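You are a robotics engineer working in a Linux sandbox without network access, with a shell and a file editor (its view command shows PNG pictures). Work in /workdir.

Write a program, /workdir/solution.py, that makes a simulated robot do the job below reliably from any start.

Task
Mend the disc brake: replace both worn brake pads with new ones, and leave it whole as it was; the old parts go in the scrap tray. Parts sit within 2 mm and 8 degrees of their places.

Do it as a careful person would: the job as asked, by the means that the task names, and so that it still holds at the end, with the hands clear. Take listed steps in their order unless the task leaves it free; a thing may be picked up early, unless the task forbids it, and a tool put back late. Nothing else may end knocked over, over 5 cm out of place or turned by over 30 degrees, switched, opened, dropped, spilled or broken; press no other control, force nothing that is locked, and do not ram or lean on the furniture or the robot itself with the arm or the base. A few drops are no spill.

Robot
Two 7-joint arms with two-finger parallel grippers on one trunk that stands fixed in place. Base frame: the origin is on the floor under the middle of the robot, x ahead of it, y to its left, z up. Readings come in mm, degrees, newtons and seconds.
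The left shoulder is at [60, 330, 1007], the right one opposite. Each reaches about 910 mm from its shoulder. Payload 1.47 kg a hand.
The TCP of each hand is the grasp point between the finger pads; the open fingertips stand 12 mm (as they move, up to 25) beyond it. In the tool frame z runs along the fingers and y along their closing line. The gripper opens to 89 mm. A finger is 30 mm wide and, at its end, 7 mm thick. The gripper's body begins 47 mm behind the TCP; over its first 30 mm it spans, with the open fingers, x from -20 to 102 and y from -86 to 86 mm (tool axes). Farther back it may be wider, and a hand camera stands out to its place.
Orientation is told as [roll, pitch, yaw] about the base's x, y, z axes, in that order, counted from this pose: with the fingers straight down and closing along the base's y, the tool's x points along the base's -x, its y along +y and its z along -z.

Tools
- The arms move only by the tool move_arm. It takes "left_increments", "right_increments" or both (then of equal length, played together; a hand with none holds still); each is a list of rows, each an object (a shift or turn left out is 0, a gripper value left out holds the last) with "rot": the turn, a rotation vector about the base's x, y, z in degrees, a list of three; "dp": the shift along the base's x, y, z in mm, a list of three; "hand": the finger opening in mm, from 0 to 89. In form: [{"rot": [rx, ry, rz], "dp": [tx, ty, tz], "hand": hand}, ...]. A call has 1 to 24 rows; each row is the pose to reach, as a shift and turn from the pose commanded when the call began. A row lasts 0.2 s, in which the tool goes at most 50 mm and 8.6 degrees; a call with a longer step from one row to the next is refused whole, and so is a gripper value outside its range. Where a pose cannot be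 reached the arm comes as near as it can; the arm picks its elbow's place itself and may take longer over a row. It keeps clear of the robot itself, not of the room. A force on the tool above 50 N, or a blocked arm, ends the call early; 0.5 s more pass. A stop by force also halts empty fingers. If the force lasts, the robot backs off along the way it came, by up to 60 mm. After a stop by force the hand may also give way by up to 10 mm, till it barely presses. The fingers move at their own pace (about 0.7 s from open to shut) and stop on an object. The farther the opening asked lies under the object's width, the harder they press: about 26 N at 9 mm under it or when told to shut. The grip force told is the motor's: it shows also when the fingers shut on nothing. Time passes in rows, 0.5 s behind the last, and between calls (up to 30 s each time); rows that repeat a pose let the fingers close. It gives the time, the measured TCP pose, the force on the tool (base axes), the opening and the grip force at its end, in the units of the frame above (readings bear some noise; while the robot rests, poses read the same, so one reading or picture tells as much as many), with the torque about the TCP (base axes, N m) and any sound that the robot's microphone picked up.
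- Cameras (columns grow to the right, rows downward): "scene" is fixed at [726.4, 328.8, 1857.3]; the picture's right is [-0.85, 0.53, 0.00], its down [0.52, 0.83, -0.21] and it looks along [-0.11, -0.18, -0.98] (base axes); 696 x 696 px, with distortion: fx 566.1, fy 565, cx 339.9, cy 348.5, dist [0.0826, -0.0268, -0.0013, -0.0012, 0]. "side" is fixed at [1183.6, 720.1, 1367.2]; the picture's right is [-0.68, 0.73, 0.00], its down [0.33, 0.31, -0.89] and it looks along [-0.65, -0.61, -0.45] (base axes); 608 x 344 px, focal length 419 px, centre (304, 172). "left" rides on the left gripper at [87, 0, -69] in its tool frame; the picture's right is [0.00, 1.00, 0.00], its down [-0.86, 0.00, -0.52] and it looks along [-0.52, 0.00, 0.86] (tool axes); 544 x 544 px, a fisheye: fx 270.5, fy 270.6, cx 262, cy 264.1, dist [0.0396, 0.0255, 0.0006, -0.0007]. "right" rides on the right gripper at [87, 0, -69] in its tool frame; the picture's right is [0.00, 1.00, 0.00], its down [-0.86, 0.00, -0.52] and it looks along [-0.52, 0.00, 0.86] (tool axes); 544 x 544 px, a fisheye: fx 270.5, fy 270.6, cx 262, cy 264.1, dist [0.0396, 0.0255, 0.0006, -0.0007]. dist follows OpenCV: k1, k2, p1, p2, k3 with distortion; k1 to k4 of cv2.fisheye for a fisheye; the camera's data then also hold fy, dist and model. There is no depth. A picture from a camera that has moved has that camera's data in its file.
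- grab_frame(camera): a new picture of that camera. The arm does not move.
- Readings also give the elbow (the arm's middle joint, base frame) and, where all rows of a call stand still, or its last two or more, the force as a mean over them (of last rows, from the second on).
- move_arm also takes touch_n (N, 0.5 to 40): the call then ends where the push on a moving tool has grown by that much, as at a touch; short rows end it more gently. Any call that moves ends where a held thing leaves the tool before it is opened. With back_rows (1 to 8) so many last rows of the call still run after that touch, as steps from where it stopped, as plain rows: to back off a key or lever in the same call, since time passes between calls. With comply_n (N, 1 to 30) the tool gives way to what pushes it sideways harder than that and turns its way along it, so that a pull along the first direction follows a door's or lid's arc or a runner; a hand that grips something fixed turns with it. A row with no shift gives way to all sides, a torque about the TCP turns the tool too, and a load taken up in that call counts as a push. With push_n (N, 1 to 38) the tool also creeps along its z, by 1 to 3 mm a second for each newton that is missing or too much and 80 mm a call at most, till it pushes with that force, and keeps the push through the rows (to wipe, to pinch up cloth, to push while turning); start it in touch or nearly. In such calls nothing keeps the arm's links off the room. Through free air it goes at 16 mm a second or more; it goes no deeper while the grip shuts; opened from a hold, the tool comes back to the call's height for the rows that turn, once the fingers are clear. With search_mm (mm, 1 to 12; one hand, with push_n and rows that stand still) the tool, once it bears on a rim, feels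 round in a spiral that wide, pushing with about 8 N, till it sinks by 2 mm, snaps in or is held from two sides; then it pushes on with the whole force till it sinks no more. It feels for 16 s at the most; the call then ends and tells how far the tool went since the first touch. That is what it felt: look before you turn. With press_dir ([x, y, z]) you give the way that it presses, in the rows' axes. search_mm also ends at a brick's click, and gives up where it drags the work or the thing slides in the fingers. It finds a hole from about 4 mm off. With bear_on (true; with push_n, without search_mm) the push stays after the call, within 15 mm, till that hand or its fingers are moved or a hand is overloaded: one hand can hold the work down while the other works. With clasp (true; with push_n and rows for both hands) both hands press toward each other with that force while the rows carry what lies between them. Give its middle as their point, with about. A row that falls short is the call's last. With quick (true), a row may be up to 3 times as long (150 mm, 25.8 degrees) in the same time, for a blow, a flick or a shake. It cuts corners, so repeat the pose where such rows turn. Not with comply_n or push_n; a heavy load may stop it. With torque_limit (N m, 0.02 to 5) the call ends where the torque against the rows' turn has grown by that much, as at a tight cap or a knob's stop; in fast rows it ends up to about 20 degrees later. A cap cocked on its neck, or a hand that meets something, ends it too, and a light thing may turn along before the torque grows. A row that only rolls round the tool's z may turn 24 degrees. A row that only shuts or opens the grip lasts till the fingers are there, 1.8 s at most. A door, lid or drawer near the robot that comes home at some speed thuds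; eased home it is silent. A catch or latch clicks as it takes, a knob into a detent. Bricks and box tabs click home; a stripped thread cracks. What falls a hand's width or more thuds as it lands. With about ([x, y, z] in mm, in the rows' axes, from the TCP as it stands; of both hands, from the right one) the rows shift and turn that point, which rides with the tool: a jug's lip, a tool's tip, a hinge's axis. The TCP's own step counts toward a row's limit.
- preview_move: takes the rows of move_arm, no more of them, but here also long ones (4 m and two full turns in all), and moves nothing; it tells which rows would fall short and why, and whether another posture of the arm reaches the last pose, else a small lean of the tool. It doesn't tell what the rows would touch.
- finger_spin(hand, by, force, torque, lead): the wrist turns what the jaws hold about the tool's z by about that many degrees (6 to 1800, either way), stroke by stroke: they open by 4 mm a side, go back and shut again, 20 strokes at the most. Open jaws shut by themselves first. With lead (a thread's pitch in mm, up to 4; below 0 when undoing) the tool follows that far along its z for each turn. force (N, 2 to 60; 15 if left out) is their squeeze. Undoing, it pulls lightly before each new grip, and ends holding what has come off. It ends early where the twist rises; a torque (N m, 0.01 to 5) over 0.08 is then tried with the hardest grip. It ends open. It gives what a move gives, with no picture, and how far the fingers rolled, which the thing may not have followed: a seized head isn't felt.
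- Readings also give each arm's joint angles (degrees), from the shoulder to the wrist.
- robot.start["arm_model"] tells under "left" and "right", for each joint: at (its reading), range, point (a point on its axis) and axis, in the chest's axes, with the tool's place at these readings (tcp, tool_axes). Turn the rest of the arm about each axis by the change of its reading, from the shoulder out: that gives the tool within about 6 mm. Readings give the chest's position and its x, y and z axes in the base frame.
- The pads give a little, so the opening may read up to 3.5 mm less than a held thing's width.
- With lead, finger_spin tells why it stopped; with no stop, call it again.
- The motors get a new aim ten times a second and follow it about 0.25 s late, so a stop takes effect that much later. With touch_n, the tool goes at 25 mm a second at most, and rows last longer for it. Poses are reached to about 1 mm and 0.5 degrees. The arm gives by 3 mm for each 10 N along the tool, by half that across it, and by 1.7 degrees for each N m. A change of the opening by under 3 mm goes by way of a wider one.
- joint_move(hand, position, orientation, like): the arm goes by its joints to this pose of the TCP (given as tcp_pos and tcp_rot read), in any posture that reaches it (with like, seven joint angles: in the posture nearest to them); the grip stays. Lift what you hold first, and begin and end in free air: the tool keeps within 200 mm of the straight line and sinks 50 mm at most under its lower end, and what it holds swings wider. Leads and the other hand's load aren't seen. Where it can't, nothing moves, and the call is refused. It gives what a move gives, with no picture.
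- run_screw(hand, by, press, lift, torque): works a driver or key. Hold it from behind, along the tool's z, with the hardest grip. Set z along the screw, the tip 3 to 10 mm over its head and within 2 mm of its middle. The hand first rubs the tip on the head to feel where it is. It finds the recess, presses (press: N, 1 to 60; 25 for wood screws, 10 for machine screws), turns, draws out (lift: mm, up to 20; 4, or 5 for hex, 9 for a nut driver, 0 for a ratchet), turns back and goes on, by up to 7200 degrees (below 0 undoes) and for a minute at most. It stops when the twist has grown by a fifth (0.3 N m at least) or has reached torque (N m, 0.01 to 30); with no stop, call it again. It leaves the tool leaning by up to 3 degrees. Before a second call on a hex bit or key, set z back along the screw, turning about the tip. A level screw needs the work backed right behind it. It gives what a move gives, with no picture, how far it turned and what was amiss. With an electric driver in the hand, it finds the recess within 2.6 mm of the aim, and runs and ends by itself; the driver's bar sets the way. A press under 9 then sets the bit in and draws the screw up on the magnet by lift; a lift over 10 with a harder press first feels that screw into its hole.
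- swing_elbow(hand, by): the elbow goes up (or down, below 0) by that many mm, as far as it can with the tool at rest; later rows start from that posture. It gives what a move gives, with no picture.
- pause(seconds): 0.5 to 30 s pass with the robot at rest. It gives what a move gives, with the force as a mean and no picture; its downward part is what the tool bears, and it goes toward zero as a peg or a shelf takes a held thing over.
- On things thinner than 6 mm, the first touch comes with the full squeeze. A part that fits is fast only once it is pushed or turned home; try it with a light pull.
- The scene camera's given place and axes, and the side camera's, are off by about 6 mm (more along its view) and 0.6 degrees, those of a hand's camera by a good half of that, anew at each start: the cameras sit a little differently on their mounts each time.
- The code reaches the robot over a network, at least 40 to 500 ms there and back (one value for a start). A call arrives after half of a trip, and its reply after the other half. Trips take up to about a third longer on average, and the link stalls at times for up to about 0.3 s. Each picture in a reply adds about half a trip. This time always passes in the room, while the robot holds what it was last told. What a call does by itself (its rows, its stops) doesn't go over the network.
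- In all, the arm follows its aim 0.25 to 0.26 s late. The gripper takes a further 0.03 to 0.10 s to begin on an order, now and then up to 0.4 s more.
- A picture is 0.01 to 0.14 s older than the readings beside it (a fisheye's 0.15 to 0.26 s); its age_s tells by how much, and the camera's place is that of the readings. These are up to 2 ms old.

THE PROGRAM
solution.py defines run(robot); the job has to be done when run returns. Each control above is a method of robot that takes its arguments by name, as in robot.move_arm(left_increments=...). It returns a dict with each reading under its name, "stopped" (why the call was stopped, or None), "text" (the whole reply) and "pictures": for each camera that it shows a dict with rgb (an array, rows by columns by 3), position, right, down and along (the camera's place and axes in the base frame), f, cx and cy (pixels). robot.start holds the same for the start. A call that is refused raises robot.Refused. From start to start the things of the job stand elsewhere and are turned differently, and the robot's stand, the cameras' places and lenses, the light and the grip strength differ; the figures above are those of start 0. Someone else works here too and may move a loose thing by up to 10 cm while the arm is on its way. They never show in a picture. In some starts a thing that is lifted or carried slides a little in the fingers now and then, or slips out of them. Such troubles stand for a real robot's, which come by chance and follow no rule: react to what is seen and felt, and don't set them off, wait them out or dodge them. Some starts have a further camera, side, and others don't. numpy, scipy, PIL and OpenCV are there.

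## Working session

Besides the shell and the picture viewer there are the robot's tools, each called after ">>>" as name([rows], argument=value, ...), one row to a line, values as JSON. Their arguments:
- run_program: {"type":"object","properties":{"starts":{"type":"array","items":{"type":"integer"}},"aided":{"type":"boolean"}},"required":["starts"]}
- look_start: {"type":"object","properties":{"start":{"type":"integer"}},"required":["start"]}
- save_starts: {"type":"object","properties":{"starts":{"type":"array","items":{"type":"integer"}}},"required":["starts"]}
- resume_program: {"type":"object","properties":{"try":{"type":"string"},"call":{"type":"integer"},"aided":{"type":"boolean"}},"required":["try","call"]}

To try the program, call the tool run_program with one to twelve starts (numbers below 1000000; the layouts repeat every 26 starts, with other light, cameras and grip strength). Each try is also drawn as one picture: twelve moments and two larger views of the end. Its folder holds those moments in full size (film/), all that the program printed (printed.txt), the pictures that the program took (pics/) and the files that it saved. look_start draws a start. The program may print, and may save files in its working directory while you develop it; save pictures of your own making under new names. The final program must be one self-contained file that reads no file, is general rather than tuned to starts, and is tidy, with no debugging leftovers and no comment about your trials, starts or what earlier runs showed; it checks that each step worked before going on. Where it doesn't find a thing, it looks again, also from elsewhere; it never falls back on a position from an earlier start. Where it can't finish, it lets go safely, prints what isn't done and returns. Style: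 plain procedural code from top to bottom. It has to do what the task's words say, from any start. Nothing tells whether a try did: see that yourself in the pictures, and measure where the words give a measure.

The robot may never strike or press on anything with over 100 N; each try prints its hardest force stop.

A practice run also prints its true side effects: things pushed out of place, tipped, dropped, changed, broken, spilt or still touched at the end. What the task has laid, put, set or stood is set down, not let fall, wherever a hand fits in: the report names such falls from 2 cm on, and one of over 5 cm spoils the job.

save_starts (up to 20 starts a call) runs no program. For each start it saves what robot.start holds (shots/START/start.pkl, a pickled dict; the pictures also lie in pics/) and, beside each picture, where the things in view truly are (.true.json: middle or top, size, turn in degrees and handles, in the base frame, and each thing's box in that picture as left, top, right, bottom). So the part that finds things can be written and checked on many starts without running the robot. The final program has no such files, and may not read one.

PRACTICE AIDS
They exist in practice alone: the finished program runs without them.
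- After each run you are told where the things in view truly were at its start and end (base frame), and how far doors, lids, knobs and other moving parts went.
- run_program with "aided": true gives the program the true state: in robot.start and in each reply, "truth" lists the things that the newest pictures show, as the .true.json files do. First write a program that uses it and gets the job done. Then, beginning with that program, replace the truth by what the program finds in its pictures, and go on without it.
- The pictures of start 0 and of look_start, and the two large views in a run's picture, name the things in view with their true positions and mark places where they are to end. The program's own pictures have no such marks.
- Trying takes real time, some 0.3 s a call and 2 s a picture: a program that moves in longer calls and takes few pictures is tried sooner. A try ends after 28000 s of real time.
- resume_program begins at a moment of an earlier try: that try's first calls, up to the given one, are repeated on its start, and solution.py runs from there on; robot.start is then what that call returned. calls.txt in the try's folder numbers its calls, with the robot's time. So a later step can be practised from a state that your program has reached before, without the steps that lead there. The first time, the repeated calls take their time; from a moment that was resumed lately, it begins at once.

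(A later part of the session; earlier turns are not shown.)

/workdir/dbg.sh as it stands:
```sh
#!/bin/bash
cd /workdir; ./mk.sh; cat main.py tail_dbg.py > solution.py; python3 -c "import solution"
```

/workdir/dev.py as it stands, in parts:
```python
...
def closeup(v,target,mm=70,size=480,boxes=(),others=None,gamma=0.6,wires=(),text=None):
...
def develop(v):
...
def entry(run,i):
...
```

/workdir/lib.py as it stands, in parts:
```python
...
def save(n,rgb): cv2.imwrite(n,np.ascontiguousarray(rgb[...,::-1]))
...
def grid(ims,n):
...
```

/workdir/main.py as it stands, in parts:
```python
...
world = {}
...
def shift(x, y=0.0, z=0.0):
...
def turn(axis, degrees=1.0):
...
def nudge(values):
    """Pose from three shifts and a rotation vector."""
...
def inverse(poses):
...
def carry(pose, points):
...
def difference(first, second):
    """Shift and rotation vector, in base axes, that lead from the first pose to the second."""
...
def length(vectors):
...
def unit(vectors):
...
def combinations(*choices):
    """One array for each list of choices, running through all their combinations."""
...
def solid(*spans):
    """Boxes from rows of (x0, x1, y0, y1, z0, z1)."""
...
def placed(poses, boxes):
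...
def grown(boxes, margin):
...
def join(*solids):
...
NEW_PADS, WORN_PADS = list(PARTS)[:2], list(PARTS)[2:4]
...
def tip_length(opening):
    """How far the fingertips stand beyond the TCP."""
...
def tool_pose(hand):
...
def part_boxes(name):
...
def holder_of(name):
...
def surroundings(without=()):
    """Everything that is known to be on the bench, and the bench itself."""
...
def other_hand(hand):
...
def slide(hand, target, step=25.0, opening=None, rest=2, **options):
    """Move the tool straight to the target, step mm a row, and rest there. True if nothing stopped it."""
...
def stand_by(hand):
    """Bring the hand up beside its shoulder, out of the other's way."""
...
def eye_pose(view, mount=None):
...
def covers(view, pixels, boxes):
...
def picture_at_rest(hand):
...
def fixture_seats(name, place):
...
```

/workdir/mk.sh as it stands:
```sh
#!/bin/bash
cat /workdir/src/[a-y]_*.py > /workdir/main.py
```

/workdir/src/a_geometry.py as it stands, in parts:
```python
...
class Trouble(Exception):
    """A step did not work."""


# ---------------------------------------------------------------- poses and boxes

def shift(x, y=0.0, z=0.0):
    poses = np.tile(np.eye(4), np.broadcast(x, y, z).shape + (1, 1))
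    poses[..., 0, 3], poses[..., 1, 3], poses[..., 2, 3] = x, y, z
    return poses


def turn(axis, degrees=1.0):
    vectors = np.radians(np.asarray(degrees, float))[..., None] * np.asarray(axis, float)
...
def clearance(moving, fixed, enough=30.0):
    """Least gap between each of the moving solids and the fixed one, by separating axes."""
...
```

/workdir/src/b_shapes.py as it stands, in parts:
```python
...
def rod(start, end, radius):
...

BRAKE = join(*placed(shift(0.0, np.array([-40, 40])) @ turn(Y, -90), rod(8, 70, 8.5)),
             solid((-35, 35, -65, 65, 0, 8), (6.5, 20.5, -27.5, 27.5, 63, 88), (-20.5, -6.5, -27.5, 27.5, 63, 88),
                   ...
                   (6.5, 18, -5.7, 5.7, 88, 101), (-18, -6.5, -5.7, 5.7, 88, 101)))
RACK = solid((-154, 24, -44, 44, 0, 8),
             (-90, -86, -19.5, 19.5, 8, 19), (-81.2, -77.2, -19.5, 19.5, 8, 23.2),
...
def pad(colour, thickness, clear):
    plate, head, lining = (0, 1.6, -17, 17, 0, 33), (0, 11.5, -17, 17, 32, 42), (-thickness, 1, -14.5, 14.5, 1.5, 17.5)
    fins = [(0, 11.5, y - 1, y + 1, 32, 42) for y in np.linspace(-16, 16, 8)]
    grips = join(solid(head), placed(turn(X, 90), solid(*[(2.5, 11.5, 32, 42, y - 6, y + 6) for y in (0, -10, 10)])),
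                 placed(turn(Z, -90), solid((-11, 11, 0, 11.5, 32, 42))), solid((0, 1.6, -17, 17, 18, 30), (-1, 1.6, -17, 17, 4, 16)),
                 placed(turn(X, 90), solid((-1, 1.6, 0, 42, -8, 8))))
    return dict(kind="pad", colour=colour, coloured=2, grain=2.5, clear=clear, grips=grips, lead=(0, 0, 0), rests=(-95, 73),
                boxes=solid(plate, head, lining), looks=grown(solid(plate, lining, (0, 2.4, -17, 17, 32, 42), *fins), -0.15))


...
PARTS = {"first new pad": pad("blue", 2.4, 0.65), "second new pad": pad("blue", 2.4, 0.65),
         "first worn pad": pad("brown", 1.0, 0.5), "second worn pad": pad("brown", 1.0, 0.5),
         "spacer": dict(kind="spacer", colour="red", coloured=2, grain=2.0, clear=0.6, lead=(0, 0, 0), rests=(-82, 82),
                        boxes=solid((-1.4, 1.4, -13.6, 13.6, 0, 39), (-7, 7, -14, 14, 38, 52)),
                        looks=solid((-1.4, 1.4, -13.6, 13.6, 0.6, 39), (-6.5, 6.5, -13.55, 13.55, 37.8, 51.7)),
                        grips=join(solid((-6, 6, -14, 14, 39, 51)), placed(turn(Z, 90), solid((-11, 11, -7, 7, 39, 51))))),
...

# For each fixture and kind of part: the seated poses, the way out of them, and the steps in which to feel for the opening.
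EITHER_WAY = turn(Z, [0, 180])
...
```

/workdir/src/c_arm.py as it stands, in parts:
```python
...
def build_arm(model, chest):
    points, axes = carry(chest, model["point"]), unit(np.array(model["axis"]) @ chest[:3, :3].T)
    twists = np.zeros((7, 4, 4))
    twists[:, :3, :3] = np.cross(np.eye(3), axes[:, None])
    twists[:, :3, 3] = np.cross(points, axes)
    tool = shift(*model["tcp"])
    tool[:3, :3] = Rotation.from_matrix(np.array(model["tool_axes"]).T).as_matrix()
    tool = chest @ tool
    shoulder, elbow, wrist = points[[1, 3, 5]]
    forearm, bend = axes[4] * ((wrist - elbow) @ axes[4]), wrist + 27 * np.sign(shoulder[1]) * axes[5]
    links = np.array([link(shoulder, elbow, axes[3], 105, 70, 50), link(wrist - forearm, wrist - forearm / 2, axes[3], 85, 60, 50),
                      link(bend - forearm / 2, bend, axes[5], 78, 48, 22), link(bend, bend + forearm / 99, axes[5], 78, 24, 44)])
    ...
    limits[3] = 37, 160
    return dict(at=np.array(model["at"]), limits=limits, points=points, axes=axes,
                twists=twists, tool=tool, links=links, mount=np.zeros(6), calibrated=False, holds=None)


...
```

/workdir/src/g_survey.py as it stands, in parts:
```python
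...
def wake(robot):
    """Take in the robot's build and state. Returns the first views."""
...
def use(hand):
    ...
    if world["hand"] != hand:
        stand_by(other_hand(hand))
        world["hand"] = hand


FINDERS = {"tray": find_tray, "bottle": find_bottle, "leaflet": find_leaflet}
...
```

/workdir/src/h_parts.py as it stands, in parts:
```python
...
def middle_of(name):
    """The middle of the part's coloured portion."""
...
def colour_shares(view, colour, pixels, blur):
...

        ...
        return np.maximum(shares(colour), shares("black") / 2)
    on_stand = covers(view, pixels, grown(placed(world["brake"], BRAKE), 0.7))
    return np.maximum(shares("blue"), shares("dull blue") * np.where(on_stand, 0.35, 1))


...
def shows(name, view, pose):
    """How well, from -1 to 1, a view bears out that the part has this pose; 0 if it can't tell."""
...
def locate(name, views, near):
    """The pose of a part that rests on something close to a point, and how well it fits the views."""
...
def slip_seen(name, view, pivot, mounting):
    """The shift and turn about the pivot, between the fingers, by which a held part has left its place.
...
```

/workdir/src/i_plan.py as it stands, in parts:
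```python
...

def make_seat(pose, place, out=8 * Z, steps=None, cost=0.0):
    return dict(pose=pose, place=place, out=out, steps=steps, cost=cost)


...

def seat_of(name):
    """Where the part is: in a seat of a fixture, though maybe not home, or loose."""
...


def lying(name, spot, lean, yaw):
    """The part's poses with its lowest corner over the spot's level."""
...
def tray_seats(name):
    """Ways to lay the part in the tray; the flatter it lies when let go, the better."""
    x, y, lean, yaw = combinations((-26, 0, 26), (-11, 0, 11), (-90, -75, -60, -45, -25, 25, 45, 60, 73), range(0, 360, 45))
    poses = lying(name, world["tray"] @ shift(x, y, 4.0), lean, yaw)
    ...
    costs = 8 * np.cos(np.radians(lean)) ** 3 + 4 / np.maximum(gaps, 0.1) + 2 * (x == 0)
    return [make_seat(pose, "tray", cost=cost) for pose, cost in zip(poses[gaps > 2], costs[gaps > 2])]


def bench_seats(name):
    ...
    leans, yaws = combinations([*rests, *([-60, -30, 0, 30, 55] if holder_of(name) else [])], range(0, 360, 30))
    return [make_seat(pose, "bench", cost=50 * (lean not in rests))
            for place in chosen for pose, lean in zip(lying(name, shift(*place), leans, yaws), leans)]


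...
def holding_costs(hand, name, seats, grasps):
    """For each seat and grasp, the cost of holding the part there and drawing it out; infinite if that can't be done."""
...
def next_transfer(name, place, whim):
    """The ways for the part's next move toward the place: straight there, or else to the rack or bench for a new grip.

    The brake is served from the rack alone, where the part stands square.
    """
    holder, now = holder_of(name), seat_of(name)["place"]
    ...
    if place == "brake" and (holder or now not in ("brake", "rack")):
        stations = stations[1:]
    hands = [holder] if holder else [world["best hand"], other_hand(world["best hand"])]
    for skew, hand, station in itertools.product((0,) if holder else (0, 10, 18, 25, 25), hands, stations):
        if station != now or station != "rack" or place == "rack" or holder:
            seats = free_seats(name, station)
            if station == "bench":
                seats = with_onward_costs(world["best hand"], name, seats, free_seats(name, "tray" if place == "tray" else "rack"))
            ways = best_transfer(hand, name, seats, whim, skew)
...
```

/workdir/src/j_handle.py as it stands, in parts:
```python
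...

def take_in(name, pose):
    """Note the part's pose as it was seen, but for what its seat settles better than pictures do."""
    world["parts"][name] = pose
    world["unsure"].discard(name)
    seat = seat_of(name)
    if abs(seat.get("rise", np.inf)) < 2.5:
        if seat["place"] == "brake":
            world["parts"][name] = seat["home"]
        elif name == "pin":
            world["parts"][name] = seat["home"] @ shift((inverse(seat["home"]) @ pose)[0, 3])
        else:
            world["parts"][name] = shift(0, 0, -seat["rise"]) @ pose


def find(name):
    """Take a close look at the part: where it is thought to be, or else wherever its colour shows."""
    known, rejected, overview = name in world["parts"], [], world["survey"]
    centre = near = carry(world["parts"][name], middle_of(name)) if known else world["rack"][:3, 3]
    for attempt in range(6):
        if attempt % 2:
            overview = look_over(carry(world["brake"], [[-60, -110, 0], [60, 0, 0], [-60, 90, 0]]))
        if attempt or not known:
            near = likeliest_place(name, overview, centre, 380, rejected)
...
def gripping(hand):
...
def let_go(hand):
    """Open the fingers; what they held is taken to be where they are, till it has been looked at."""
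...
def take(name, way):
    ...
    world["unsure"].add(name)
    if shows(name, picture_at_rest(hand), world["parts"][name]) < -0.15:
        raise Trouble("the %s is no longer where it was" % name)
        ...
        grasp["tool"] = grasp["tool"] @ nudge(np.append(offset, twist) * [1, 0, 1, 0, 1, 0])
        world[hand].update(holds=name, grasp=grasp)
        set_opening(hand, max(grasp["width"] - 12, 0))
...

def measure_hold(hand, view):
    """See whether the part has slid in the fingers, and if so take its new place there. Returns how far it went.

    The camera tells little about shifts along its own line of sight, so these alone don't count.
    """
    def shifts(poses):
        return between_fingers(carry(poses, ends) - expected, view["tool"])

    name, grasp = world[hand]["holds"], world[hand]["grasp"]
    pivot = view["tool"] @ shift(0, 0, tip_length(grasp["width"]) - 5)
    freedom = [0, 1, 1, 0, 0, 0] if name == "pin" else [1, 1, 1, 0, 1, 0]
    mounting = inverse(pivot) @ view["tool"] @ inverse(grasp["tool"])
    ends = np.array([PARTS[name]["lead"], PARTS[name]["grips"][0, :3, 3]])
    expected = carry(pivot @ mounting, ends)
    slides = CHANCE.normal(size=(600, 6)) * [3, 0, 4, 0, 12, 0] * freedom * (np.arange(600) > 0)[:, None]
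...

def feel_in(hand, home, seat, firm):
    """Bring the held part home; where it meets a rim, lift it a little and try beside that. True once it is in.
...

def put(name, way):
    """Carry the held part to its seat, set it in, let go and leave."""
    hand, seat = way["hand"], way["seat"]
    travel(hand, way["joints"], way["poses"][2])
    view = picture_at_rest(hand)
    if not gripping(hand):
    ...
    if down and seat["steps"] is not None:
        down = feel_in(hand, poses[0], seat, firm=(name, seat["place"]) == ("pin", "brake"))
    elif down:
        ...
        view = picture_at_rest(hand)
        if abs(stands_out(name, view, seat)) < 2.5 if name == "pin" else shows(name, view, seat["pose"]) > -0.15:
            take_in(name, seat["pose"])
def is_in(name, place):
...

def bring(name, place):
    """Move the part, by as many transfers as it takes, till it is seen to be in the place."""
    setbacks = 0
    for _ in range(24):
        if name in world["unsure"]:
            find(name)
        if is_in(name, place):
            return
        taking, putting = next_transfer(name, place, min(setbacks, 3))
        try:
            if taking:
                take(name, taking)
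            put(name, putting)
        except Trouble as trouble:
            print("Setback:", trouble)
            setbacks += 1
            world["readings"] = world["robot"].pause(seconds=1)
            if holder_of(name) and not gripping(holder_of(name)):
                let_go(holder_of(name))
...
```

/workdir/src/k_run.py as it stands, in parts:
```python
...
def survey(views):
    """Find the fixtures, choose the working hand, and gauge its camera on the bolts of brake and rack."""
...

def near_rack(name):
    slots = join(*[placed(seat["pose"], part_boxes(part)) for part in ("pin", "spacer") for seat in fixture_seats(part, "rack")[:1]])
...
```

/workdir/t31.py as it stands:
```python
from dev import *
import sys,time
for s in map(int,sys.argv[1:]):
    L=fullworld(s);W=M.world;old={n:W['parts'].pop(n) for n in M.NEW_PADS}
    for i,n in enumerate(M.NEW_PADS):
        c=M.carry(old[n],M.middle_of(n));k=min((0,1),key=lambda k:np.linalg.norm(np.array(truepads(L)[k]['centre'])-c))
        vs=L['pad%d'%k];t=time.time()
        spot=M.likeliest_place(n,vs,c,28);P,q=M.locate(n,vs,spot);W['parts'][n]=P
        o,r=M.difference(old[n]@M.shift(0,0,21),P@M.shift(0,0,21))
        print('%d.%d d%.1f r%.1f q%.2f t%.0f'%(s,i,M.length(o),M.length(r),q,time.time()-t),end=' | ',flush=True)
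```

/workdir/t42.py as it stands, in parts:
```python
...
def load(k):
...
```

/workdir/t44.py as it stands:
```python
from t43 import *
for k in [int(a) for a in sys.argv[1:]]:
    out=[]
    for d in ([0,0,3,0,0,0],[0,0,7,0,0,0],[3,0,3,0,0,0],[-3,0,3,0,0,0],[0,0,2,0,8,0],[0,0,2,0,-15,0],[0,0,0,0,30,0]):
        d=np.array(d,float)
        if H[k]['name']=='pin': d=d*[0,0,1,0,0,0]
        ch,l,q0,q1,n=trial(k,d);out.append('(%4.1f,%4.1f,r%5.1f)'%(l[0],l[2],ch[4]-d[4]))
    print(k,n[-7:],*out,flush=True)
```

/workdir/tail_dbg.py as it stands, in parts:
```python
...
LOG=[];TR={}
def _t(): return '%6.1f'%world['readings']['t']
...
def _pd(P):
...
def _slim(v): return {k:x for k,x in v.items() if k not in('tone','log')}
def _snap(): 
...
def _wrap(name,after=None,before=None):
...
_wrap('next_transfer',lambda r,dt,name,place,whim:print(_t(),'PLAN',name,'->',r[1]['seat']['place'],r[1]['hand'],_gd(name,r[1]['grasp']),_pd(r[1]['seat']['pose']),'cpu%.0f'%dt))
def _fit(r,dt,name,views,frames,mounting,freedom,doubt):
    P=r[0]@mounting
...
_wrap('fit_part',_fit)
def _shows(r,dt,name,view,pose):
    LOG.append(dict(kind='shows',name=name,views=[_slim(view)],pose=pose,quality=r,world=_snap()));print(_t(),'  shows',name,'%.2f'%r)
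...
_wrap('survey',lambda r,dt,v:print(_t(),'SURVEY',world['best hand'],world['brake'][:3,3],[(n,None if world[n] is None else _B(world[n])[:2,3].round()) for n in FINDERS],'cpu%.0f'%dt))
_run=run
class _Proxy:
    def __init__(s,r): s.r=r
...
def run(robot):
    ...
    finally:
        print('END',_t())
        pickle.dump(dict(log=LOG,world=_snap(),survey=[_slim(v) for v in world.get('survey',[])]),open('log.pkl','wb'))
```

```bash
cd /workdir; export OMP_NUM_THREADS=1; python3 - <<'E'
p='src/j_handle.py';s=open(p).read()
a=s.index('def measure_hold');b=s.index('def feel_in')
s=s[:a]+'''def measure_hold(hand, view):
    """See whether the part has plainly slid in the fingers, and if so take its new place there. Returns how far it went."""
    name, grasp = world[hand]["holds"], world[hand]["grasp"]
    pivot, pose = view["tool"] @ shift(0, 0, tip_length(grasp["width"]) - 5), view["tool"] @ inverse(grasp["tool"])
    slid = pivot @ nudge(slip_seen(name, view, pivot, inverse(pivot) @ pose) * [1, 0, 1, 0, 1, 0]) @ inverse(pivot) @ pose
    ends = [PARTS[name]["lead"], PARTS[name]["grips"][0, :3, 3]]
    moved = carry(slid, ends) - carry(pose, ends)
    if length(np.cross(moved, unit(carry(pose, ends) - eye_pose(view)[:3, 3]))).max() < 1.2:
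        return 0.0
    grasp["tool"] = inverse(slid) @ view["tool"]
    return length(moved).max()


'''+s[b:]
open(p,'w').write(s)
p='src/h_parts.py';s=open(p).read()
s=s.replace('''    on_stand = covers(view, pixels, grown(placed(world["brake"], BRAKE), 0.7))
''','''    on_stand = covers(view, pixels, grown(placed(world["brake"], STAND), 0.7)) & ~covers(view, pixels, placed(world["brake"], CALIPER))
''')
open(p,'w').write(s)
p='src/b_shapes.py';s=open(p).read()
a=s.index('BRAKE = join');b=s.index('RACK = solid')
s=s[:a]+'''STAND = join(*placed(shift(0.0, np.array([-40, 40])) @ turn(Y, -90), rod(8, 70, 8.5)), solid((-35, 35, -65, 65, 0, 8)))
CALIPER = solid((6.5, 20.5, -27.5, 27.5, 63, 88), (-20.5, -6.5, -27.5, 27.5, 63, 88), (-9, 9, 17.5, 50, 63, 88),
                (-9, 9, -50, -17.5, 63, 88), (6.5, 18, -5.7, 5.7, 88, 101), (-18, -6.5, -5.7, 5.7, 88, 101))
BRAKE = join(STAND, CALIPER)
'''+s[b:]
open(p,'w').write(s)
p='tail_dbg.py';s=open(p).read()
a=s.index('def _fit');b=s.index('def _shows')
s=s[:a]+'''def _loc(r,dt,name,views,near):
    LOG.append(dict(kind='locate',name=name,views=[_slim(v) for v in views],pose=r[0],quality=r[1],world=_snap()))
    print(_t(),'  locate',name,_pd(r[0]),'q%.2f cpu%.0f'%(r[1],dt))
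_wrap('locate',_loc)
def _slip(r,dt,name,view,pivot,mounting):
    P=pivot@nudge(r)@mounting;F=world['dbg'];lead=PARTS[name]['lead']
    LOG.append(dict(kind='hold',name=name,views=[_slim(view)],pose=P,quality=F[0][1],world=_snap()))
    print(_t(),'  hold',name,r[[0,1,2,4]].round(1),'lead',(world['brake'][:3,:3].T@(carry(P,lead)-carry(pivot@mounting,lead))).round(1),'q%.2f/%.2f'%(F[0][1],max(f[1] for f in F)))
_wrap('slip_seen',_slip)
_wrap('measure_hold',lambda r,dt,*a:r and print('         applied %.1f'%r))
'''+s[b:]
open(p,'w').write(s)
E
./mk.sh; cat > t45.py <<'E'
from dev import *
for run in sorted(glob.glob('runs/02[4-9]_*')):
    L=pickle.load(open(run+'/log.pkl','rb'));out=[]
    for i,e in enumerate(L['log']):
        M.world.clear();M.world.update(e['world']);n=e['name']
        if 'pad' not in n and n!='spacer': continue
        B=M.inverse(M.world['brake'])@e['pose']
        if e['kind']=='shows' and B[2,3]>60:
            v=develop(e['views'][0]);out.append('%d %s %.2f->%.2f (%.2f)'%(i,n[:8],e['quality'],M.shows(n,v,e['pose']),M.shows(n,v,M.shift(0,0,10)@e['pose'])))
    print(run[5:],*out,sep=' | ')
for run,i in(('025_start60',54),):
    e=entry(run,i);n=e['name'];P,q=M.locate(n,e['views'],M.carry(e['pose'],M.middle_of(n)));print((M.inverse(M.world['brake'])@P)[:3,2:].T,q)
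E
python3 t45.py
```

```text
024_start6 | 5 spacer 0.93->0.93 (0.41) | 8 first wo 0.51->0.51 (0.05) | 11 second w 0.61->0.61 (0.12) | 22 first ne 0.42->0.58 (0.16) | 28 second n 0.21->0.49 (0.03) | 31 spacer 0.77->0.77 (0.33)
025_start55 | 5 spacer 0.92->0.92 (0.39) | 8 first wo 0.50->0.50 (-0.12) | 11 second w 0.61->0.61 (-0.02) | 22 first ne 0.43->0.59 (0.11) | 31 second n -0.09->0.51 (0.11) | 34 spacer 0.76->0.76 (0.28)
025_start60 | 5 spacer 0.96->0.96 (0.41) | 11 first wo 0.76->0.76 (0.46) | 14 second w 0.66->0.66 (0.24) | 40 first ne 0.38->0.87 (0.29) | 53 second n -0.34->0.63 (-0.02)
025_start66 | 5 spacer 0.95->0.95 (0.40) | 12 first wo 0.51->0.51 (0.03) | 15 second w 0.64->0.64 (0.14) | 26 first ne 0.12->0.68 (0.28) | 37 second n -0.11->0.42 (0.06) | 40 spacer 0.69->0.69 (0.30)
025_start74 | 5 spacer 0.94->0.94 (0.38) | 11 first wo 0.15->0.15 (-0.38) | 14 second w 0.60->0.60 (0.08) | 25 first ne 0.39->0.62 (0.22) | 38 second n -0.26->0.53 (0.06) | 49 spacer 0.81->0.81 (0.32)
[[-0.   -0.01  1.  ]
 [ 4.39 -0.08 69.74]] 0.5482748495782707
```

```bash
cd /workdir; export OMP_NUM_THREADS=1; (python3 t31.py $(seq 0 2 25) > o0 & python3 t31.py $(seq 1 2 25) > o1; wait); cat o0; echo; cat o1; cat > t46.py <<'E'
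from dev import *
import sys,time
for run in sorted(glob.glob('runs/02[4-9]_*'))[int(sys.argv[1])::2]:
    L=pickle.load(open(run+'/log.pkl','rb'));out=[];last=None
    for i,e in enumerate(L['log']):
        n=e['name']
        if e['kind']!='locate' or 'new' in n or last==(n,e['world']['readings']['t']): continue
        last=(n,e['world']['readings']['t'])
        M.world.clear();M.world.update(e['world']);t=time.time()
        P,q=M.locate(n,[develop(v) for v in e['views']],M.carry(e['pose'],M.middle_of(n)));B=M.inverse(M.world['brake'])@P
        o,r=M.difference(e['pose'],P)
        out.append('%s %s q%.2f->%.2f d%.1f r%.0f t%.0f'%(n[:8],B[:3,3].round(1) if 'pad' not in n else '',e['quality'],q,M.length(o),M.length(r),time.time()-t))
    print(run[5:],*out,sep=' | ')
E
echo; (python3 t46.py 0 > o0 & python3 t46.py 1 > o1; wait); cat o0 o1
```

```text
0.0 d0.0 r0.2 q0.93 t2 | 0.1 d0.2 r0.8 q1.16 t2 | 2.0 d0.4 r3.5 q0.83 t2 | 2.1 d0.3 r1.2 q0.96 t2 | 4.0 d0.1 r0.2 q1.09 t2 | 4.1 d20.1 r178.1 q0.18 t2 | 6.0 d0.1 r0.3 q1.01 t2 | 6.1 d0.5 r0.0 q0.98 t2 | 8.0 d0.0 r0.5 q1.02 t2 | 8.1 d0.0 r0.3 q1.11 t2 | 10.0 d0.1 r0.9 q0.95 t2 | 10.1 d0.2 r0.3 q1.13 t2 | 12.0 d0.1 r0.9 q1.10 t2 | 12.1 d0.1 r0.4 q1.12 t2 | 14.0 d0.4 r0.8 q0.96 t2 | 14.1 d0.1 r0.7 q1.00 t2 | 16.0 d0.1 r0.8 q0.96 t2 | 16.1 d0.1 r0.7 q0.82 t2 | 18.0 d0.3 r1.1 q0.52 t2 | 18.1 d0.2 r1.1 q0.88 t2 | 20.0 d0.0 r0.2 q1.06 t2 | 20.1 d0.0 r0.6 q1.06 t2 | 22.0 d0.5 r0.6 q1.01 t2 | 22.1 d0.2 r0.4 q1.06 t2 | 24.0 d0.1 r0.3 q0.95 t2 | 24.1 d0.0 r0.6 q0.81 t2 | 
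1.0 d0.2 r0.1 q1.10 t2 | 1.1 d0.0 r0.1 q1.15 t2 | 3.0 d0.3 r0.9 q0.91 t2 | 3.1 d0.2 r0.6 q0.85 t2 | 5.0 d0.1 r0.4 q1.04 t2 | 5.1 d0.2 r0.5 q0.91 t2 | 7.0 d0.9 r5.2 q0.78 t2 | 7.1 d0.1 r0.8 q0.98 t2 | 9.0 d0.0 r0.2 q1.18 t2 | 9.1 d0.0 r0.3 q1.18 t2 | 11.0 d0.1 r0.7 q1.23 t2 | 11.1 d0.1 r0.4 q1.15 t2 | 13.0 d0.0 r0.4 q1.19 t2 | 13.1 d0.2 r0.4 q1.00 t2 | 15.0 d0.2 r0.2 q1.07 t2 | 15.1 d0.1 r1.1 q1.06 t2 | 17.0 d0.1 r0.5 q1.12 t2 | 17.1 d0.1 r1.8 q1.07 t2 | 19.0 d0.0 r0.2 q1.16 t2 | 19.1 d0.2 r0.2 q1.13 t2 | 21.0 d0.2 r2.4 q1.00 t2 | 21.1 d0.1 r0.9 q1.10 t2 | 23.0 d0.1 r0.5 q1.11 t2 | 23.1 d0.2 r0.2 q1.00 t2 | 25.0 d0.0 r0.1 q1.09 t2 | 25.1 d0.6 r2.6 q0.89 t2 | 
024_start6 | pin [-132.5 -124.7   22. ] q0.78->0.85 d1.5 r3 t7 | spacer [   5.3 -126.5    8.4] q0.76->0.75 d1.4 r2 t2 | first wo  q1.31->1.37 d0.3 r1 t2 | second w  q1.28->1.40 d0.5 r1 t2
025_start60 | pin [-132.9 -125.3   21.7] q1.06->1.10 d0.2 r1 t7 | spacer [   5.1 -123.1    8.3] q0.71->0.69 d1.2 r180 t2 | first wo  q1.00->1.07 d0.2 r1 t2 | second w  q1.28->1.26 d0.2 r1 t2
025_start74 | pin [-132.8 -124.8   22.5] q1.09->1.11 d0.1 r3 t6 | spacer [   5.7 -125.1    8.6] q0.74->0.78 d1.3 r180 t2 | first wo  q0.90->1.01 d0.2 r2 t2 | second w  q1.10->1.10 d0.1 r0 t2
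025_start55 | pin [-132.6 -125.5   21.4] q0.84->0.89 d0.3 r65 t7 | spacer [   4.9 -123.6    9.7] q0.79->0.78 d1.2 r180 t2 | first wo  q1.27->1.27 d0.0 r0 t2 | second w  q1.11->1.08 d0.1 r0 t2
025_start66 | pin [-132.8 -125.    22.2] q1.02->1.10 d0.1 r3 t7 | spacer [   4.4 -123.4    8.6] q0.73->0.70 d0.5 r1 t2 | first wo  q0.96->1.01 d0.3 r1 t2 | second w  q1.26->1.38 d0.4 r1 t2
```

```bash
cd /workdir; export OMP_NUM_THREADS=1; cat > t47.py <<'E'
from dev import *
ims=[]
for run,i in (('025_start60',7),('025_start74',7)):
    e=entry(run,i);n=e['name'];P=M.fixture_seats(n,'rack')[0]['pose']
    for v in e['views']: ims.append(closeup(v,M.carry(P,[0,0,35]),60,400,boxes=[M.placed(P,M.PARTS[n]['looks'])],others=M.surroundings([n])))
save('v/a.png',grid(ims,3))
E
python3 t47.py
```

```text
(no output)
```

View /workdir/v/a.png

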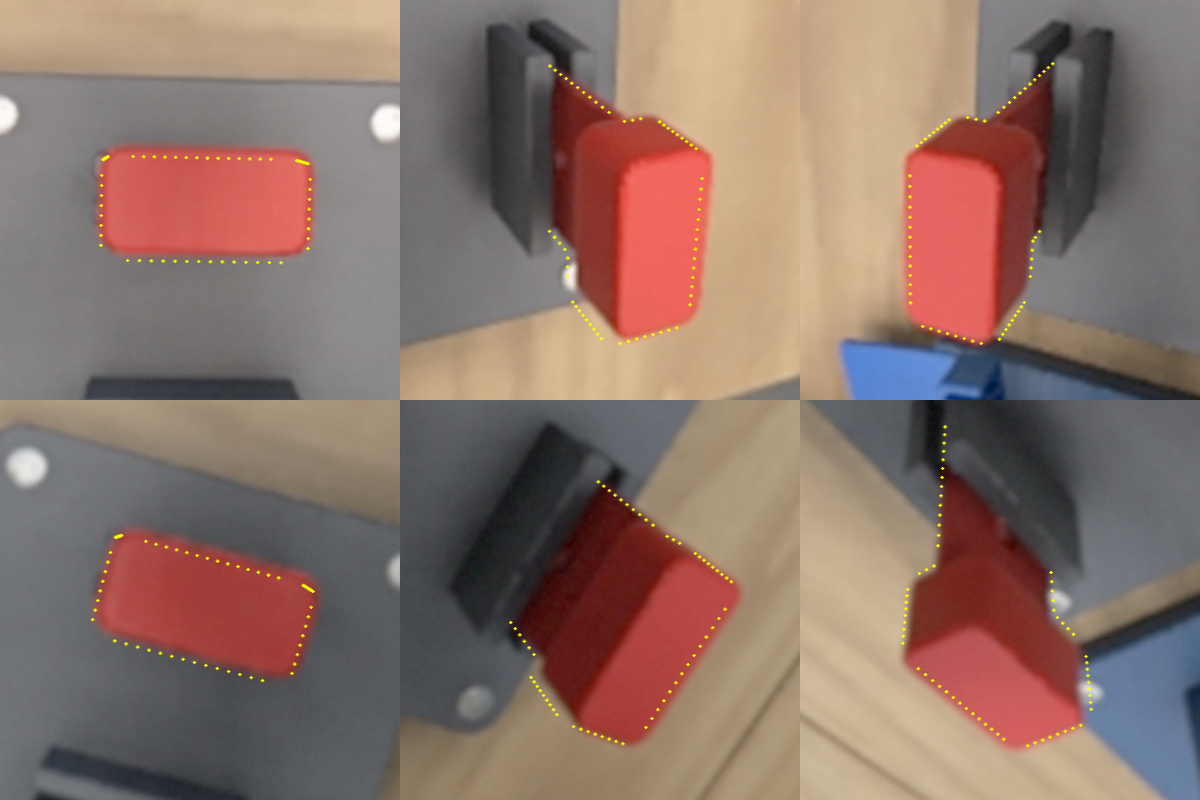

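```bash
cd /workdir; export OMP_NUM_THREADS=1; python3 - <<'E'
p='src/b_shapes.py';s=open(p).read()
s=s.replace('''looks=solid((-1.4, 1.4, -13.6, 13.6, 0.6, 39), (-6.5, 6.5, -13.55, 13.55, 37.8, 51.7)),''',
'''looks=solid((-1.4, 1.4, -13.6, 13.6, 0.6, 39), *[(-x, x, -y, y, 37.8, 51.7) for x, y in ((6.6, 11.5), (4.6, 13.6))]),''')
s=s.replace("rests=(-95, 73)","rests=(-95, 72)")
a=s.index('# For each fixture and kind')
s=s[:a]+'''# For each fixture and kind of part: the seated poses, the way out of them, the steps in which to feel for the opening,
# the distance from home at which the part has surely entered, and the hardest push that it may get from there on.
EITHER_WAY = turn(Z, [0, 180])
SEATS = {("brake", "pad"): (EITHER_WAY @ shift(4.2, 0, 70), 45 * Z, (0.6 * X, 0.8 * Y), 16, 12),
         ("brake", "spacer"): (EITHER_WAY @ shift(0, 0, 74), 42 * Z, (0.6 * X, 0.8 * Y), 15, 12),
         ("brake", "pin"): (shift([-17.5], 0, 95), -40 * X, (0.6 * Z, 0.7 * Y), 30, 22),
         ("rack", "pad"): (join(*[shift(x, 0, 8.3) @ EITHER_WAY @ shift(0.4) for x in (-83.6, -39.6)]), 20 * Z, (0.6 * X, 0 * Y), 8, 8),
         ("rack", "spacer"): (shift(4.8, 0, 8.1) @ EITHER_WAY, 24 * Z, (0.6 * X, 0 * Y), 15, 8),
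         ("rack", "pin"): (shift([-133], 0, 22.1), 10 * Z, (0.7 * Y, 0 * X), 0, 0)}
'''
open(p,'w').write(s)

p='src/i_plan.py';s=open(p).read()
a=s.index('def make_seat');b=s.index('def seat_of')
s=s[:a]+'''def loose_seat(pose, place, cost=0.0):
    return dict(pose=pose, place=place, out=8 * Z, steps=None, cost=cost)


def fixture_seats(name, place):
    poses, out, steps, entered, push = SEATS[place, PARTS[name]["kind"]]
    axes = world[place][:3, :3]
    return [dict(pose=world[place] @ pose, place=place, out=axes @ out, steps=np.array(steps) @ axes.T, entered=entered, push=push, cost=0.0)
            for pose in poses]


'''+s[b:]
s=s.replace('make_seat(','loose_seat(').replace('"tray", cost=cost)','"tray", cost)').replace('"bench", cost=50','"bench", 50')
s=s.replace('45, 60, 73)','45, 60, 72)')
s=s.replace('''            if station == "bench":
                seats = with_onward''','''            if holder:
                seats = list(itertools.compress(seats, np.isfinite(holding_costs(hand, name, seats, world[hand]["grasp"][None]))))
            if station == "bench":
                seats = with_onward''')
open(p,'w').write(s)

p='src/j_handle.py';s=open(p).read()
a=s.index('def take_in');b=s.index('def find(')
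s=s[:a]+'''def take_in(name, pose):
    """Note the part's pose as it was seen, but for what its seat or the bench settles better than pictures do."""
    world["parts"][name] = pose
    world["unsure"].discard(name)
    seat, head = seat_of(name), PARTS[name]["grips"][0, :3, 3]
    if abs(seat.get("rise", np.inf)) < 2.5:
        x, y, _ = (carry(inverse(seat["home"]) @ pose, head) - head) * (seat["place"] == "rack")
        world["parts"][name] = seat["home"] @ (shift(x) if name == "pin" else shift(0, y) @ turn(Y, np.degrees(x / head[2])))
    x, y, _ = carry(pose, middle_of(name))
    for rest in lying(name, shift(x, y, world["bench"]), PARTS[name]["rests"], np.degrees(np.arctan2(-pose[0, 1], pose[1, 1]))):
        offset, twist = difference(pose, rest)
        if length(offset) < 2 and length(twist) < 3:
            world["parts"][name] = rest


'''+s[b:]
a=s.index('def feel_in');b=s.index('def put(')
s=s[:a]+'''def feel_in(hand, home, seat):
    """Bring the held part home; where it meets a rim, lift it a little and try beside that. True once it is in.

    The arm ends each move a little off its aim, so the middle of the search is tried again and again. Only a part that has
    entered is pushed firmly: it may rub, and the pin has to line up the holes and snap into its catch.
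    """
    def shortfall():
        return (tool_pose(hand)[:3, 3] - home[:3, 3]) @ axis

    axis, grid = unit(seat["out"]), combinations(range(-4, 5), (0, -1, 1) if seat["steps"][1].any() else (0,)).T
    pattern = grid[np.argsort(length(grid * [1, 1.8]), kind="stable")] @ seat["steps"]
    pattern = np.concatenate([pattern[:1], pattern[:3], pattern[:19]])
    centre, tried, deepest, short = np.zeros(3), 0, np.inf, length(seat["out"])
    for _ in range(45):
        beside = centre + pattern[tried]
        if deepest < np.inf:
            slide(hand, shift(*2.5 * axis) @ world[hand]["aim"], rest=0)
            slide(hand, shift(*beside + axis * (short + 2.5)) @ home, rest=1, touch_n=6)
        slide(hand, shift(*beside - 2.5 * axis) @ home, step=1.2, touch_n=min(3.5 + tried / 4, 8))
        if shortfall() < seat["entered"] and gripping(hand) and (shortfall() > 1.3 or seat["place"] == "brake"):
            slide(hand, shift(*beside - seat["push"] / 4 * axis) @ home, step=1.2, touch_n=seat["push"] * min(0.6 + tried / 20, 1))
        short = shortfall()
        if short < 1.3 or not gripping(hand):
            return gripping(hand)
        if short < deepest - 1.5 < np.inf:
            centre, tried = (beside + tool_pose(hand)[:3, 3] - home[:3, 3] - short * axis) / 2, 0
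        tried, deepest = tried + 1, min(short, deepest)
        if tried == len(pattern) or (short < 4 and tried > 3):
            break
    return short < 4


'''+s[b:]
s=s.replace('''feel_in(hand, poses[0], seat, firm=(name, seat["place"]) == ("pin", "brake"))''','feel_in(hand, poses[0], seat)')
s=s.replace('''    if shows(name, picture_at_rest(hand), world["parts"][name]) < -0.15:''','''    if way["seat"]["place"] != "brake" and shows(name, picture_at_rest(hand), world["parts"][name]) < -0.15:''')
s=s.replace('shows(name, view, seat["pose"]) > -0.15','shows(name, view, seat["pose"]) > 0')
open(p,'w').write(s)
E
./mk.sh; cat >> t46.py <<'E'
E
sed -i "s/if e\['kind'\]!='locate' or 'new' in n or/if e['kind']!='locate' or n!='spacer' or/" t46.py; (python3 t46.py 0 > o0 & python3 t46.py 1 > o1; wait); cat o0 o1; python3 t44.py 1 41 65
```

```text
024_start6 | spacer [   5.1 -124.3    8.1] q0.76->0.92 d0.9 r1 t2
025_start60 | spacer [   5.8 -124.3    7.8] q0.71->0.94 d1.1 r2 t2
025_start74 | spacer [   6.  -124.6    7.9] q0.74->0.91 d1.2 r180 t2
025_start55 | spacer [   5.1 -125.6    8.6] q0.79->0.98 d2.1 r180 t2
025_start66 | spacer [   4.8 -124.4    8.2] q0.73->0.85 d1.3 r180 t2
1 spacer ( 0.3, 0.1,r  0.1) ( 0.3, 0.1,r  0.1) (-1.4,-2.2,r  0.8) ( 2.0, 2.4,r -0.6) ( 0.1, 0.1,r -0.4) ( 0.2, 0.0,r  0.1) ( 0.1,-0.0,r  0.0)
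41 spacer ( 0.3, 0.1,r  0.4) ( 0.3, 0.1,r  0.4) (-1.2,-2.1,r  1.1) ( 2.0, 2.5,r -0.6) ( 0.3, 0.2,r  0.1) ( 0.3, 0.1,r  0.4) ( 0.3,-0.0,r  0.4)
65 spacer ( 1.0, 0.1,r -1.3) ( 0.7, 0.4,r -1.4) ( 2.6,-2.3,r -0.6) (-0.7, 2.6,r -2.7) ( 1.1, 0.1,r -1.8) ( 1.1,-0.1,r -1.4) ( 1.2,-0.2,r -1.4)
```

```bash
cd /workdir; export OMP_NUM_THREADS=1; python3 - <<'E'
p='src/a_geometry.py';s=open(p).read()
s=s.replace('''    """A step did not work."""
''','''    """A step did not work."""


def attempt(action, *arguments):
    """Do something that may fail, and tell if it does. True if it worked."""
    try:
        action(*arguments)
    except Exception as trouble:
        print("Setback:", trouble)
        return False
    return True
''')
open(p,'w').write(s)
p='src/g_survey.py';s=open(p).read()
s=s.replace('''        stand_by(other_hand(hand))
        world["hand"] = hand
''','''        world["hand"] = hand
        attempt(stand_by, other_hand(hand))
''')
open(p,'w').write(s)
p='src/c_arm.py';s=open(p).read()
s=s.replace('calibrated=False, holds=None','holds=None')
open(p,'w').write(s)
p='src/i_plan.py';s=open(p).read()
s=s.replace('''        stations = stations[1:]
''','''        stations = stations[1:]
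    if holder and world[holder]["tries"] >= 3:
        stations = ["bench"]
''')
s=s.replace('''    The brake is served from the rack alone, where the part stands square.
''','''    The brake is served from the rack alone, where the part stands square. A hold that fails three times is given up.
''')
open(p,'w').write(s)
p='src/j_handle.py';s=open(p).read()
s=s.replace('for attempt in range(6):\n        if attempt % 2','for search in range(6):\n        if search % 2').replace('if attempt or not known','if search or not known')
s=s.replace('''        for attempt in range(6):
            if slide(hand, pose, step=3 if attempt else 5, rest=0, touch_n=force + 2 * attempt):
                break
            if world[hand]["holds"] and (attempt == 2 or''','''        for pull in range(6):
            if slide(hand, pose, step=3 if pull else 5, rest=0, touch_n=force + 2 * pull):
                break
            if world[hand]["holds"] and (pull == 2 or''')
s=s.replace('update(holds=name, grasp=grasp)','update(holds=name, grasp=grasp, tries=0)')
s=s.replace('''    hand, seat = way["hand"], way["seat"]
    travel''','''    hand, seat = way["hand"], way["seat"]
    world[hand]["tries"] += 1
    travel''')
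a=s.index('def bring(')
s=s[:a]+'''def bring(name, place):
    """Move the part, by as many transfers as it takes, till it is seen to be in the place."""
    setbacks = 0
    for _ in range(24):
        if name in world["unsure"]:
            find(name)
        if is_in(name, place):
            return
        if setbacks > 6:
            break
        taking, putting = next_transfer(name, place, min(setbacks, 3))
        if not ((taking is None or attempt(take, name, taking)) and attempt(put, name, putting)):
            setbacks += 1
            world["readings"] = world["robot"].pause(seconds=1)
            if holder_of(name) and not gripping(holder_of(name)):
                let_go(holder_of(name))
    raise Trouble("the %s could not be brought to the %s" % (name, place))
'''
open(p,'w').write(s)
p='src/k_run.py';s=open(p).read()
a=s.index('def near_rack')
s=s[:a]+'''def prepare(robot):
    """Look the bench over, and put new pads away that lie where the pin and the spacer are to wait."""
    survey(wake(robot))
    for name in NEW_PADS:
        find(name)
    waiting = join(*[placed(fixture_seats(name, "rack")[0]["pose"], part_boxes(name)) for name in ("pin", "spacer")])
    for name in NEW_PADS:
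        if clearance(placed(world["parts"][name][None], part_boxes(name)), waiting)[0] < 14:
            attempt(bring, name, "rack")
            set_down(world["hand"])


def set_down(hand):
    """Be rid of what the hand holds: in the rack, on the bench, or else on whatever is below."""
    name = world[hand]["holds"]
    for place in ("rack", "bench", "bench"):
        if world[hand]["holds"]:
            attempt(lambda: put(name, next_transfer(name, place, 1)[1]))
    if world[hand]["holds"]:
        above = world[hand]["aim"]
        slide(hand, shift(0, 0, world["bench"] - above[2, 3]) @ above, step=4, touch_n=3)
        let_go(hand)
        slide(hand, above, step=4, touch_n=10)


def work_through(steps):
    """Take the steps in turn and strike off those that are done. If one new pad can't be fitted yet, the other goes first."""
    failures = 0
    while steps and failures < 4:
        if attempt(bring, *steps[0]):
            steps.pop(0)
            continue
        failures += 1
        set_down(world["hand"])
        world["unsure"].add(steps[0][0])
        if {name for name, _ in steps[:2]} == set(NEW_PADS):
            steps[:2] = steps[1::-1]


def leave():
    """Set down whatever is held, and take the hand away from the bench."""
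    hand = world["hand"]
    set_down(hand)
    for _ in range(3):
        if attempt(stand_by, hand):
            break
        slide(hand, shift(0, 0, 40) @ world[hand]["aim"], step=5, touch_n=8)


def run(robot):
    steps = [("pin", "rack"), ("spacer", "rack"), *[(name, "tray") for name in WORN_PADS],
             *[(name, "brake") for name in NEW_PADS], ("spacer", "brake"), ("pin", "brake")]
    if attempt(prepare, robot):
        attempt(work_through, steps)
    attempt(leave)
    if steps:
        print("Not done:", ", ".join("%s to the %s" % step for step in steps))
    else:
        print("The brake has its new pads, and the worn ones are in the scrap tray.")
'''
open(p,'w').write(s)
p='tail_dbg.py';s=open(p).read()
s=s.replace("_run=run\n",'''def attempt(action,*arguments):
    import traceback
    try: action(*arguments)
    except Exception as trouble:
        print(_t(),'Setback:',trouble)
        if not isinstance(trouble,Trouble): print('BUG',traceback.format_exc())
        return False
    return True
_run=run
''')
s=s.replace('''        print('END',_t())
''','''        print('END',_t())
        print(('.'*99+'\\n')*22)
''')
open(p,'w').write(s)
E
./dbg.sh; cat > t48.py <<'E'
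from dev import *
import time
# smoke test of the changed planning / take_in code
e=entry('025_start60',19);W=M.world;W['right']['tries']=1
t=time.time();r=M.next_transfer('first new pad','brake',1);print(r[1]['seat']['place'],time.time()-t)
for i in (4,7,20,23,28,46,50):
    e=entry('025_start60',i);M.take_in(e['name'],e['pose']);o,r=M.difference(e['pose'],M.world['parts'][e['name']]);print(i,o,r)
    if i in(20,28):
        for h in M.HANDS: M.world[h]['tries']=0
        print(M.next_transfer(e['name'],'brake',0)[1]['seat']['place'])
E
python3 t48.py
```

```text
bench 5.740252494812012
4 [0.   0.39 0.25] [-0.82  1.37  0.19]
7 [-0.05 -0.81  0.19] [-1.03  0.07 -0.18]
20 [-0.05 -0.01  0.01] [-0.12  0.69  0.  ]
rack
23 [0.52 0.29 0.49] [ 0.34 -0.82 -0.57]
28 [-0.1   0.11 -0.96] [ 1.83  1.61 -0.02]
rack
46 [0.34 0.12 0.42] [ 0.22 -0.52  0.21]
50 [-0.63 -0.76 -0.47] [-1.22  0.98 -0.26]
```

>>> run_program(starts=[78,79,80,82,83,85,87,88,96,99,101,103])

```text
start 78: the program ran to its end; ended at 689 s after 403 calls; force stops 0; side effects: none; picture: runs/026_start78/film.png
truly, at the start (base frame, mm): pad spacer middle [550.0, 10.0, 920.0], turned -90.0 degrees; new brake pad middle [560.0, -63.0, 835.0], turned 117.0 degrees; new brake pad middle [593.0, 40.0, 833.0], turned 117.0 degrees; pad pin middle [544.0, 10.0, 915.0], turned -90.0 degrees; worn brake pad middle [560.0, 10.0, 911.0], turned -90.0 degrees; worn brake pad middle [540.0, 10.0, 911.0], turned 90.0 degrees; scrap top [427.0, 24.0, 824.0], turned 36.0 degrees; scrap tray middle [427.0, 24.0, 835.0], turned 36.0 degrees; leaflet middle [548.0, 409.0, 953.0], turned -94.0 degrees
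truly, at the end (base frame, mm): pad spacer middle [550.0, 10.0, 920.0], turned -90.0 degrees; new brake pad middle [541.0, 10.0, 911.0], turned 90.0 degrees; new brake pad middle [559.0, 10.0, 911.0], turned -90.0 degrees; pad pin middle [545.0, 10.0, 915.0], turned -90.0 degrees; worn brake pad middle [400.0, 9.0, 830.0], turned 126.0 degrees; worn brake pad middle [444.0, 38.0, 830.0], turned -55.0 degrees; scrap top [427.0, 25.0, 824.0], turned 36.0 degrees; leaflet middle [548.0, 409.0, 953.0], turned -94.0 degrees
truly, parts that move: spray bottle trigger turns from 0 (shut) to 20 (open) degrees: -0 at the start, -0 to -0 on the way, -0 at the end; sliding jaw slides from 0 (shut) to 125 (open) mm: 0 at the start, 0 to 0 on the way, 0 at the end
19 117.99] err [-21.56  -0.19   0.  ] F [ 3.   0.4 -0.9] w 10.6 19.7 3.5 T
 677.1    slide [-32.65   0.08 117.99] err [-4.96  0.08  0.  ] F [-10.2  -3.5   1.6] w 10.6 19.8 13.2  heard: snap
 684.0   stands out pin -0.5
The brake has its new pads, and the worn ones are in the scrap tray.
END  689.4
...................................................................................................
...................................................................................................
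...................................................................................................
...................................................................................................
...................................................................................................
...................................................................................................
...................................................................................................
...................................................................................................
...................................................................................................
...................................................................................................
...................................................................................................
...................................................................................................
...................................................................................................
...................................................................................................
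...................................................................................................
...................................................................................................
...................................................................................................
...................................................................................................
...................................................................................................
...................................................................................................
...................................................................................................
...................................................................................................

start 79: the program ran to its end; ended at 691 s after 400 calls; force stops 0; side effects: none; picture: runs/026_start79/film.png
truly, at the start (base frame, mm): pad spacer middle [400.0, 60.0, 920.0], turned -90.0 degrees; new brake pad middle [380.0, 137.0, 832.0], turned 108.0 degrees; new brake pad middle [272.0, -100.0, 835.0], turned -28.0 degrees; pad pin middle [394.0, 60.0, 915.0], turned -90.0 degrees; worn brake pad middle [410.0, 60.0, 911.0], turned -90.0 degrees; worn brake pad middle [390.0, 60.0, 911.0], turned 90.0 degrees; scrap top [285.0, 195.0, 824.0], turned -90.0 degrees; spray bottle trigger middle [630.0, -119.0, 1000.0], turned to -0.0 degrees (shut 0.0, open 20.0); scrap tray middle [285.0, 195.0, 835.0], turned -90.0 degrees; spray bottle middle [620.0, -90.0, 932.0], turned 110.0 degrees; leaflet middle [504.0, 421.0, 953.0], turned -88.0 degrees
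truly, at the end (base frame, mm): pad spacer middle [400.0, 59.0, 920.0], turned -90.0 degrees; new brake pad middle [391.0, 60.0, 911.0], turned 90.0 degrees; new brake pad middle [409.0, 60.0, 911.0], turned -90.0 degrees; pad pin middle [394.0, 60.0, 915.0], turned -90.0 degrees; worn brake pad middle [283.0, 226.0, 830.0], turned -1.0 degrees; worn brake pad middle [284.0, 173.0, 830.0], turned -179.0 degrees; scrap top [284.0, 195.0, 824.0], turned -90.0 degrees; leaflet middle [504.0, 421.0, 953.0], turned -88.0 degrees; scrap tray middle [284.0, 195.0, 835.0], turned -90.0 degrees
truly, parts that move: spray bottle trigger turns from 0 (shut) to 20 (open) degrees: -0 at the start, -0 to -0 on the way, -0 at the end; sliding jaw slides from 0 (shut) to 125 (open) mm: 0 at the start, 0 to 0 on the way, 0 at the end
 0.1  118.47] err [-21.78   0.1    0.2 ] F [ 2.1 -0.2 -0.1] w 10.6 27.9 3.5 T
 678.5    slide [-34.35   0.5  117.77] err [-5.48  0.5  -0.5 ] F [-8.5 -2.1  2. ] w 10.6 27.8 13.2  heard: snap
 684.9   stands out pin -0.5
The brake has its new pads, and the worn ones are in the scrap tray.
END  690.5
...................................................................................................
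...................................................................................................
...................................................................................................
...................................................................................................
...................................................................................................
...................................................................................................
...................................................................................................
...................................................................................................
...................................................................................................
...................................................................................................
...................................................................................................
...................................................................................................
...................................................................................................
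...................................................................................................
...................................................................................................
...................................................................................................
...................................................................................................
...................................................................................................
...................................................................................................
...................................................................................................
...................................................................................................
...................................................................................................

start 80: the program ran to its end; ended at 857 s after 447 calls; force stops 0; side effects: none; picture: runs/026_start80/film.png
truly, at the start (base frame, mm): pad spacer middle [660.0, -100.0, 920.0], turned 180.0 degrees; new brake pad middle [689.0, -63.0, 835.0], turned -37.0 degrees; new brake pad middle [481.0, 1.0, 828.0], turned -179.0 degrees; pad pin middle [660.0, -94.0, 915.0], turned -180.0 degrees; worn brake pad middle [660.0, -110.0, 911.0], turned -180.0 degrees; worn brake pad middle [660.0, -90.0, 911.0], turned 0.0 degrees; scrap top [795.0, 15.0, 824.0], turned -180.0 degrees; spray bottle trigger middle [481.0, -330.0, 1000.0], turned to -0.0 degrees (shut 0.0, open 20.0); spray bottle middle [510.0, -320.0, 932.0], turned 20.0 degrees; parts brush middle [560.0, -460.0, 837.0], turned -170.0 degrees
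truly, at the end (base frame, mm): pad spacer middle [660.0, -100.0, 920.0], turned 180.0 degrees; new brake pad middle [660.0, -91.0, 911.0], turned 0.0 degrees; new brake pad middle [660.0, -109.0, 911.0], turned -180.0 degrees; pad pin middle [660.0, -94.0, 915.0], turned -179.0 degrees; worn brake pad middle [826.0, 17.0, 830.0], turned -88.0 degrees; worn brake pad middle [774.0, 15.0, 827.0], turned 92.0 degrees; scrap top [796.0, 15.0, 824.0], turned -180.0 degrees; spray bottle trigger middle [481.0, -330.0, 1000.0], turned to -0.0 degrees (shut 0.0, open 20.0); spray bottle middle [510.0, -320.0, 932.0], turned 20.0 degrees; parts brush middle [560.0, -460.0, 837.0], turned -170.0 degrees
truly, parts that move: spray bottle trigger turns from 0 (shut) to 20 (open) degrees: -0 at the start, -0 to -0 on the way, -0 at the end; sliding jaw slides from 0 (shut) to 125 (open) mm: 0 at the start, 0 to 0 on the way, 0 at the end
-0.14 117.82] err [-16.19  -0.14   0.3 ] F [-1.2  0.6 -0.1] w 10.8 25.6 3.5 T
 842.9    slide [-32.56  -0.67 118.12] err [-4.79 -0.67  0.6 ] F [-6.9  2.4 -1. ] w 10.8 26.1 13.2  heard: snap
 849.6   stands out pin -0.5
The brake has its new pads, and the worn ones are in the scrap tray.
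END  857.4
...................................................................................................
...................................................................................................
...................................................................................................
...................................................................................................
...................................................................................................
...................................................................................................
...................................................................................................
...................................................................................................
...................................................................................................
...................................................................................................
...................................................................................................
...................................................................................................
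...................................................................................................
...................................................................................................
...................................................................................................
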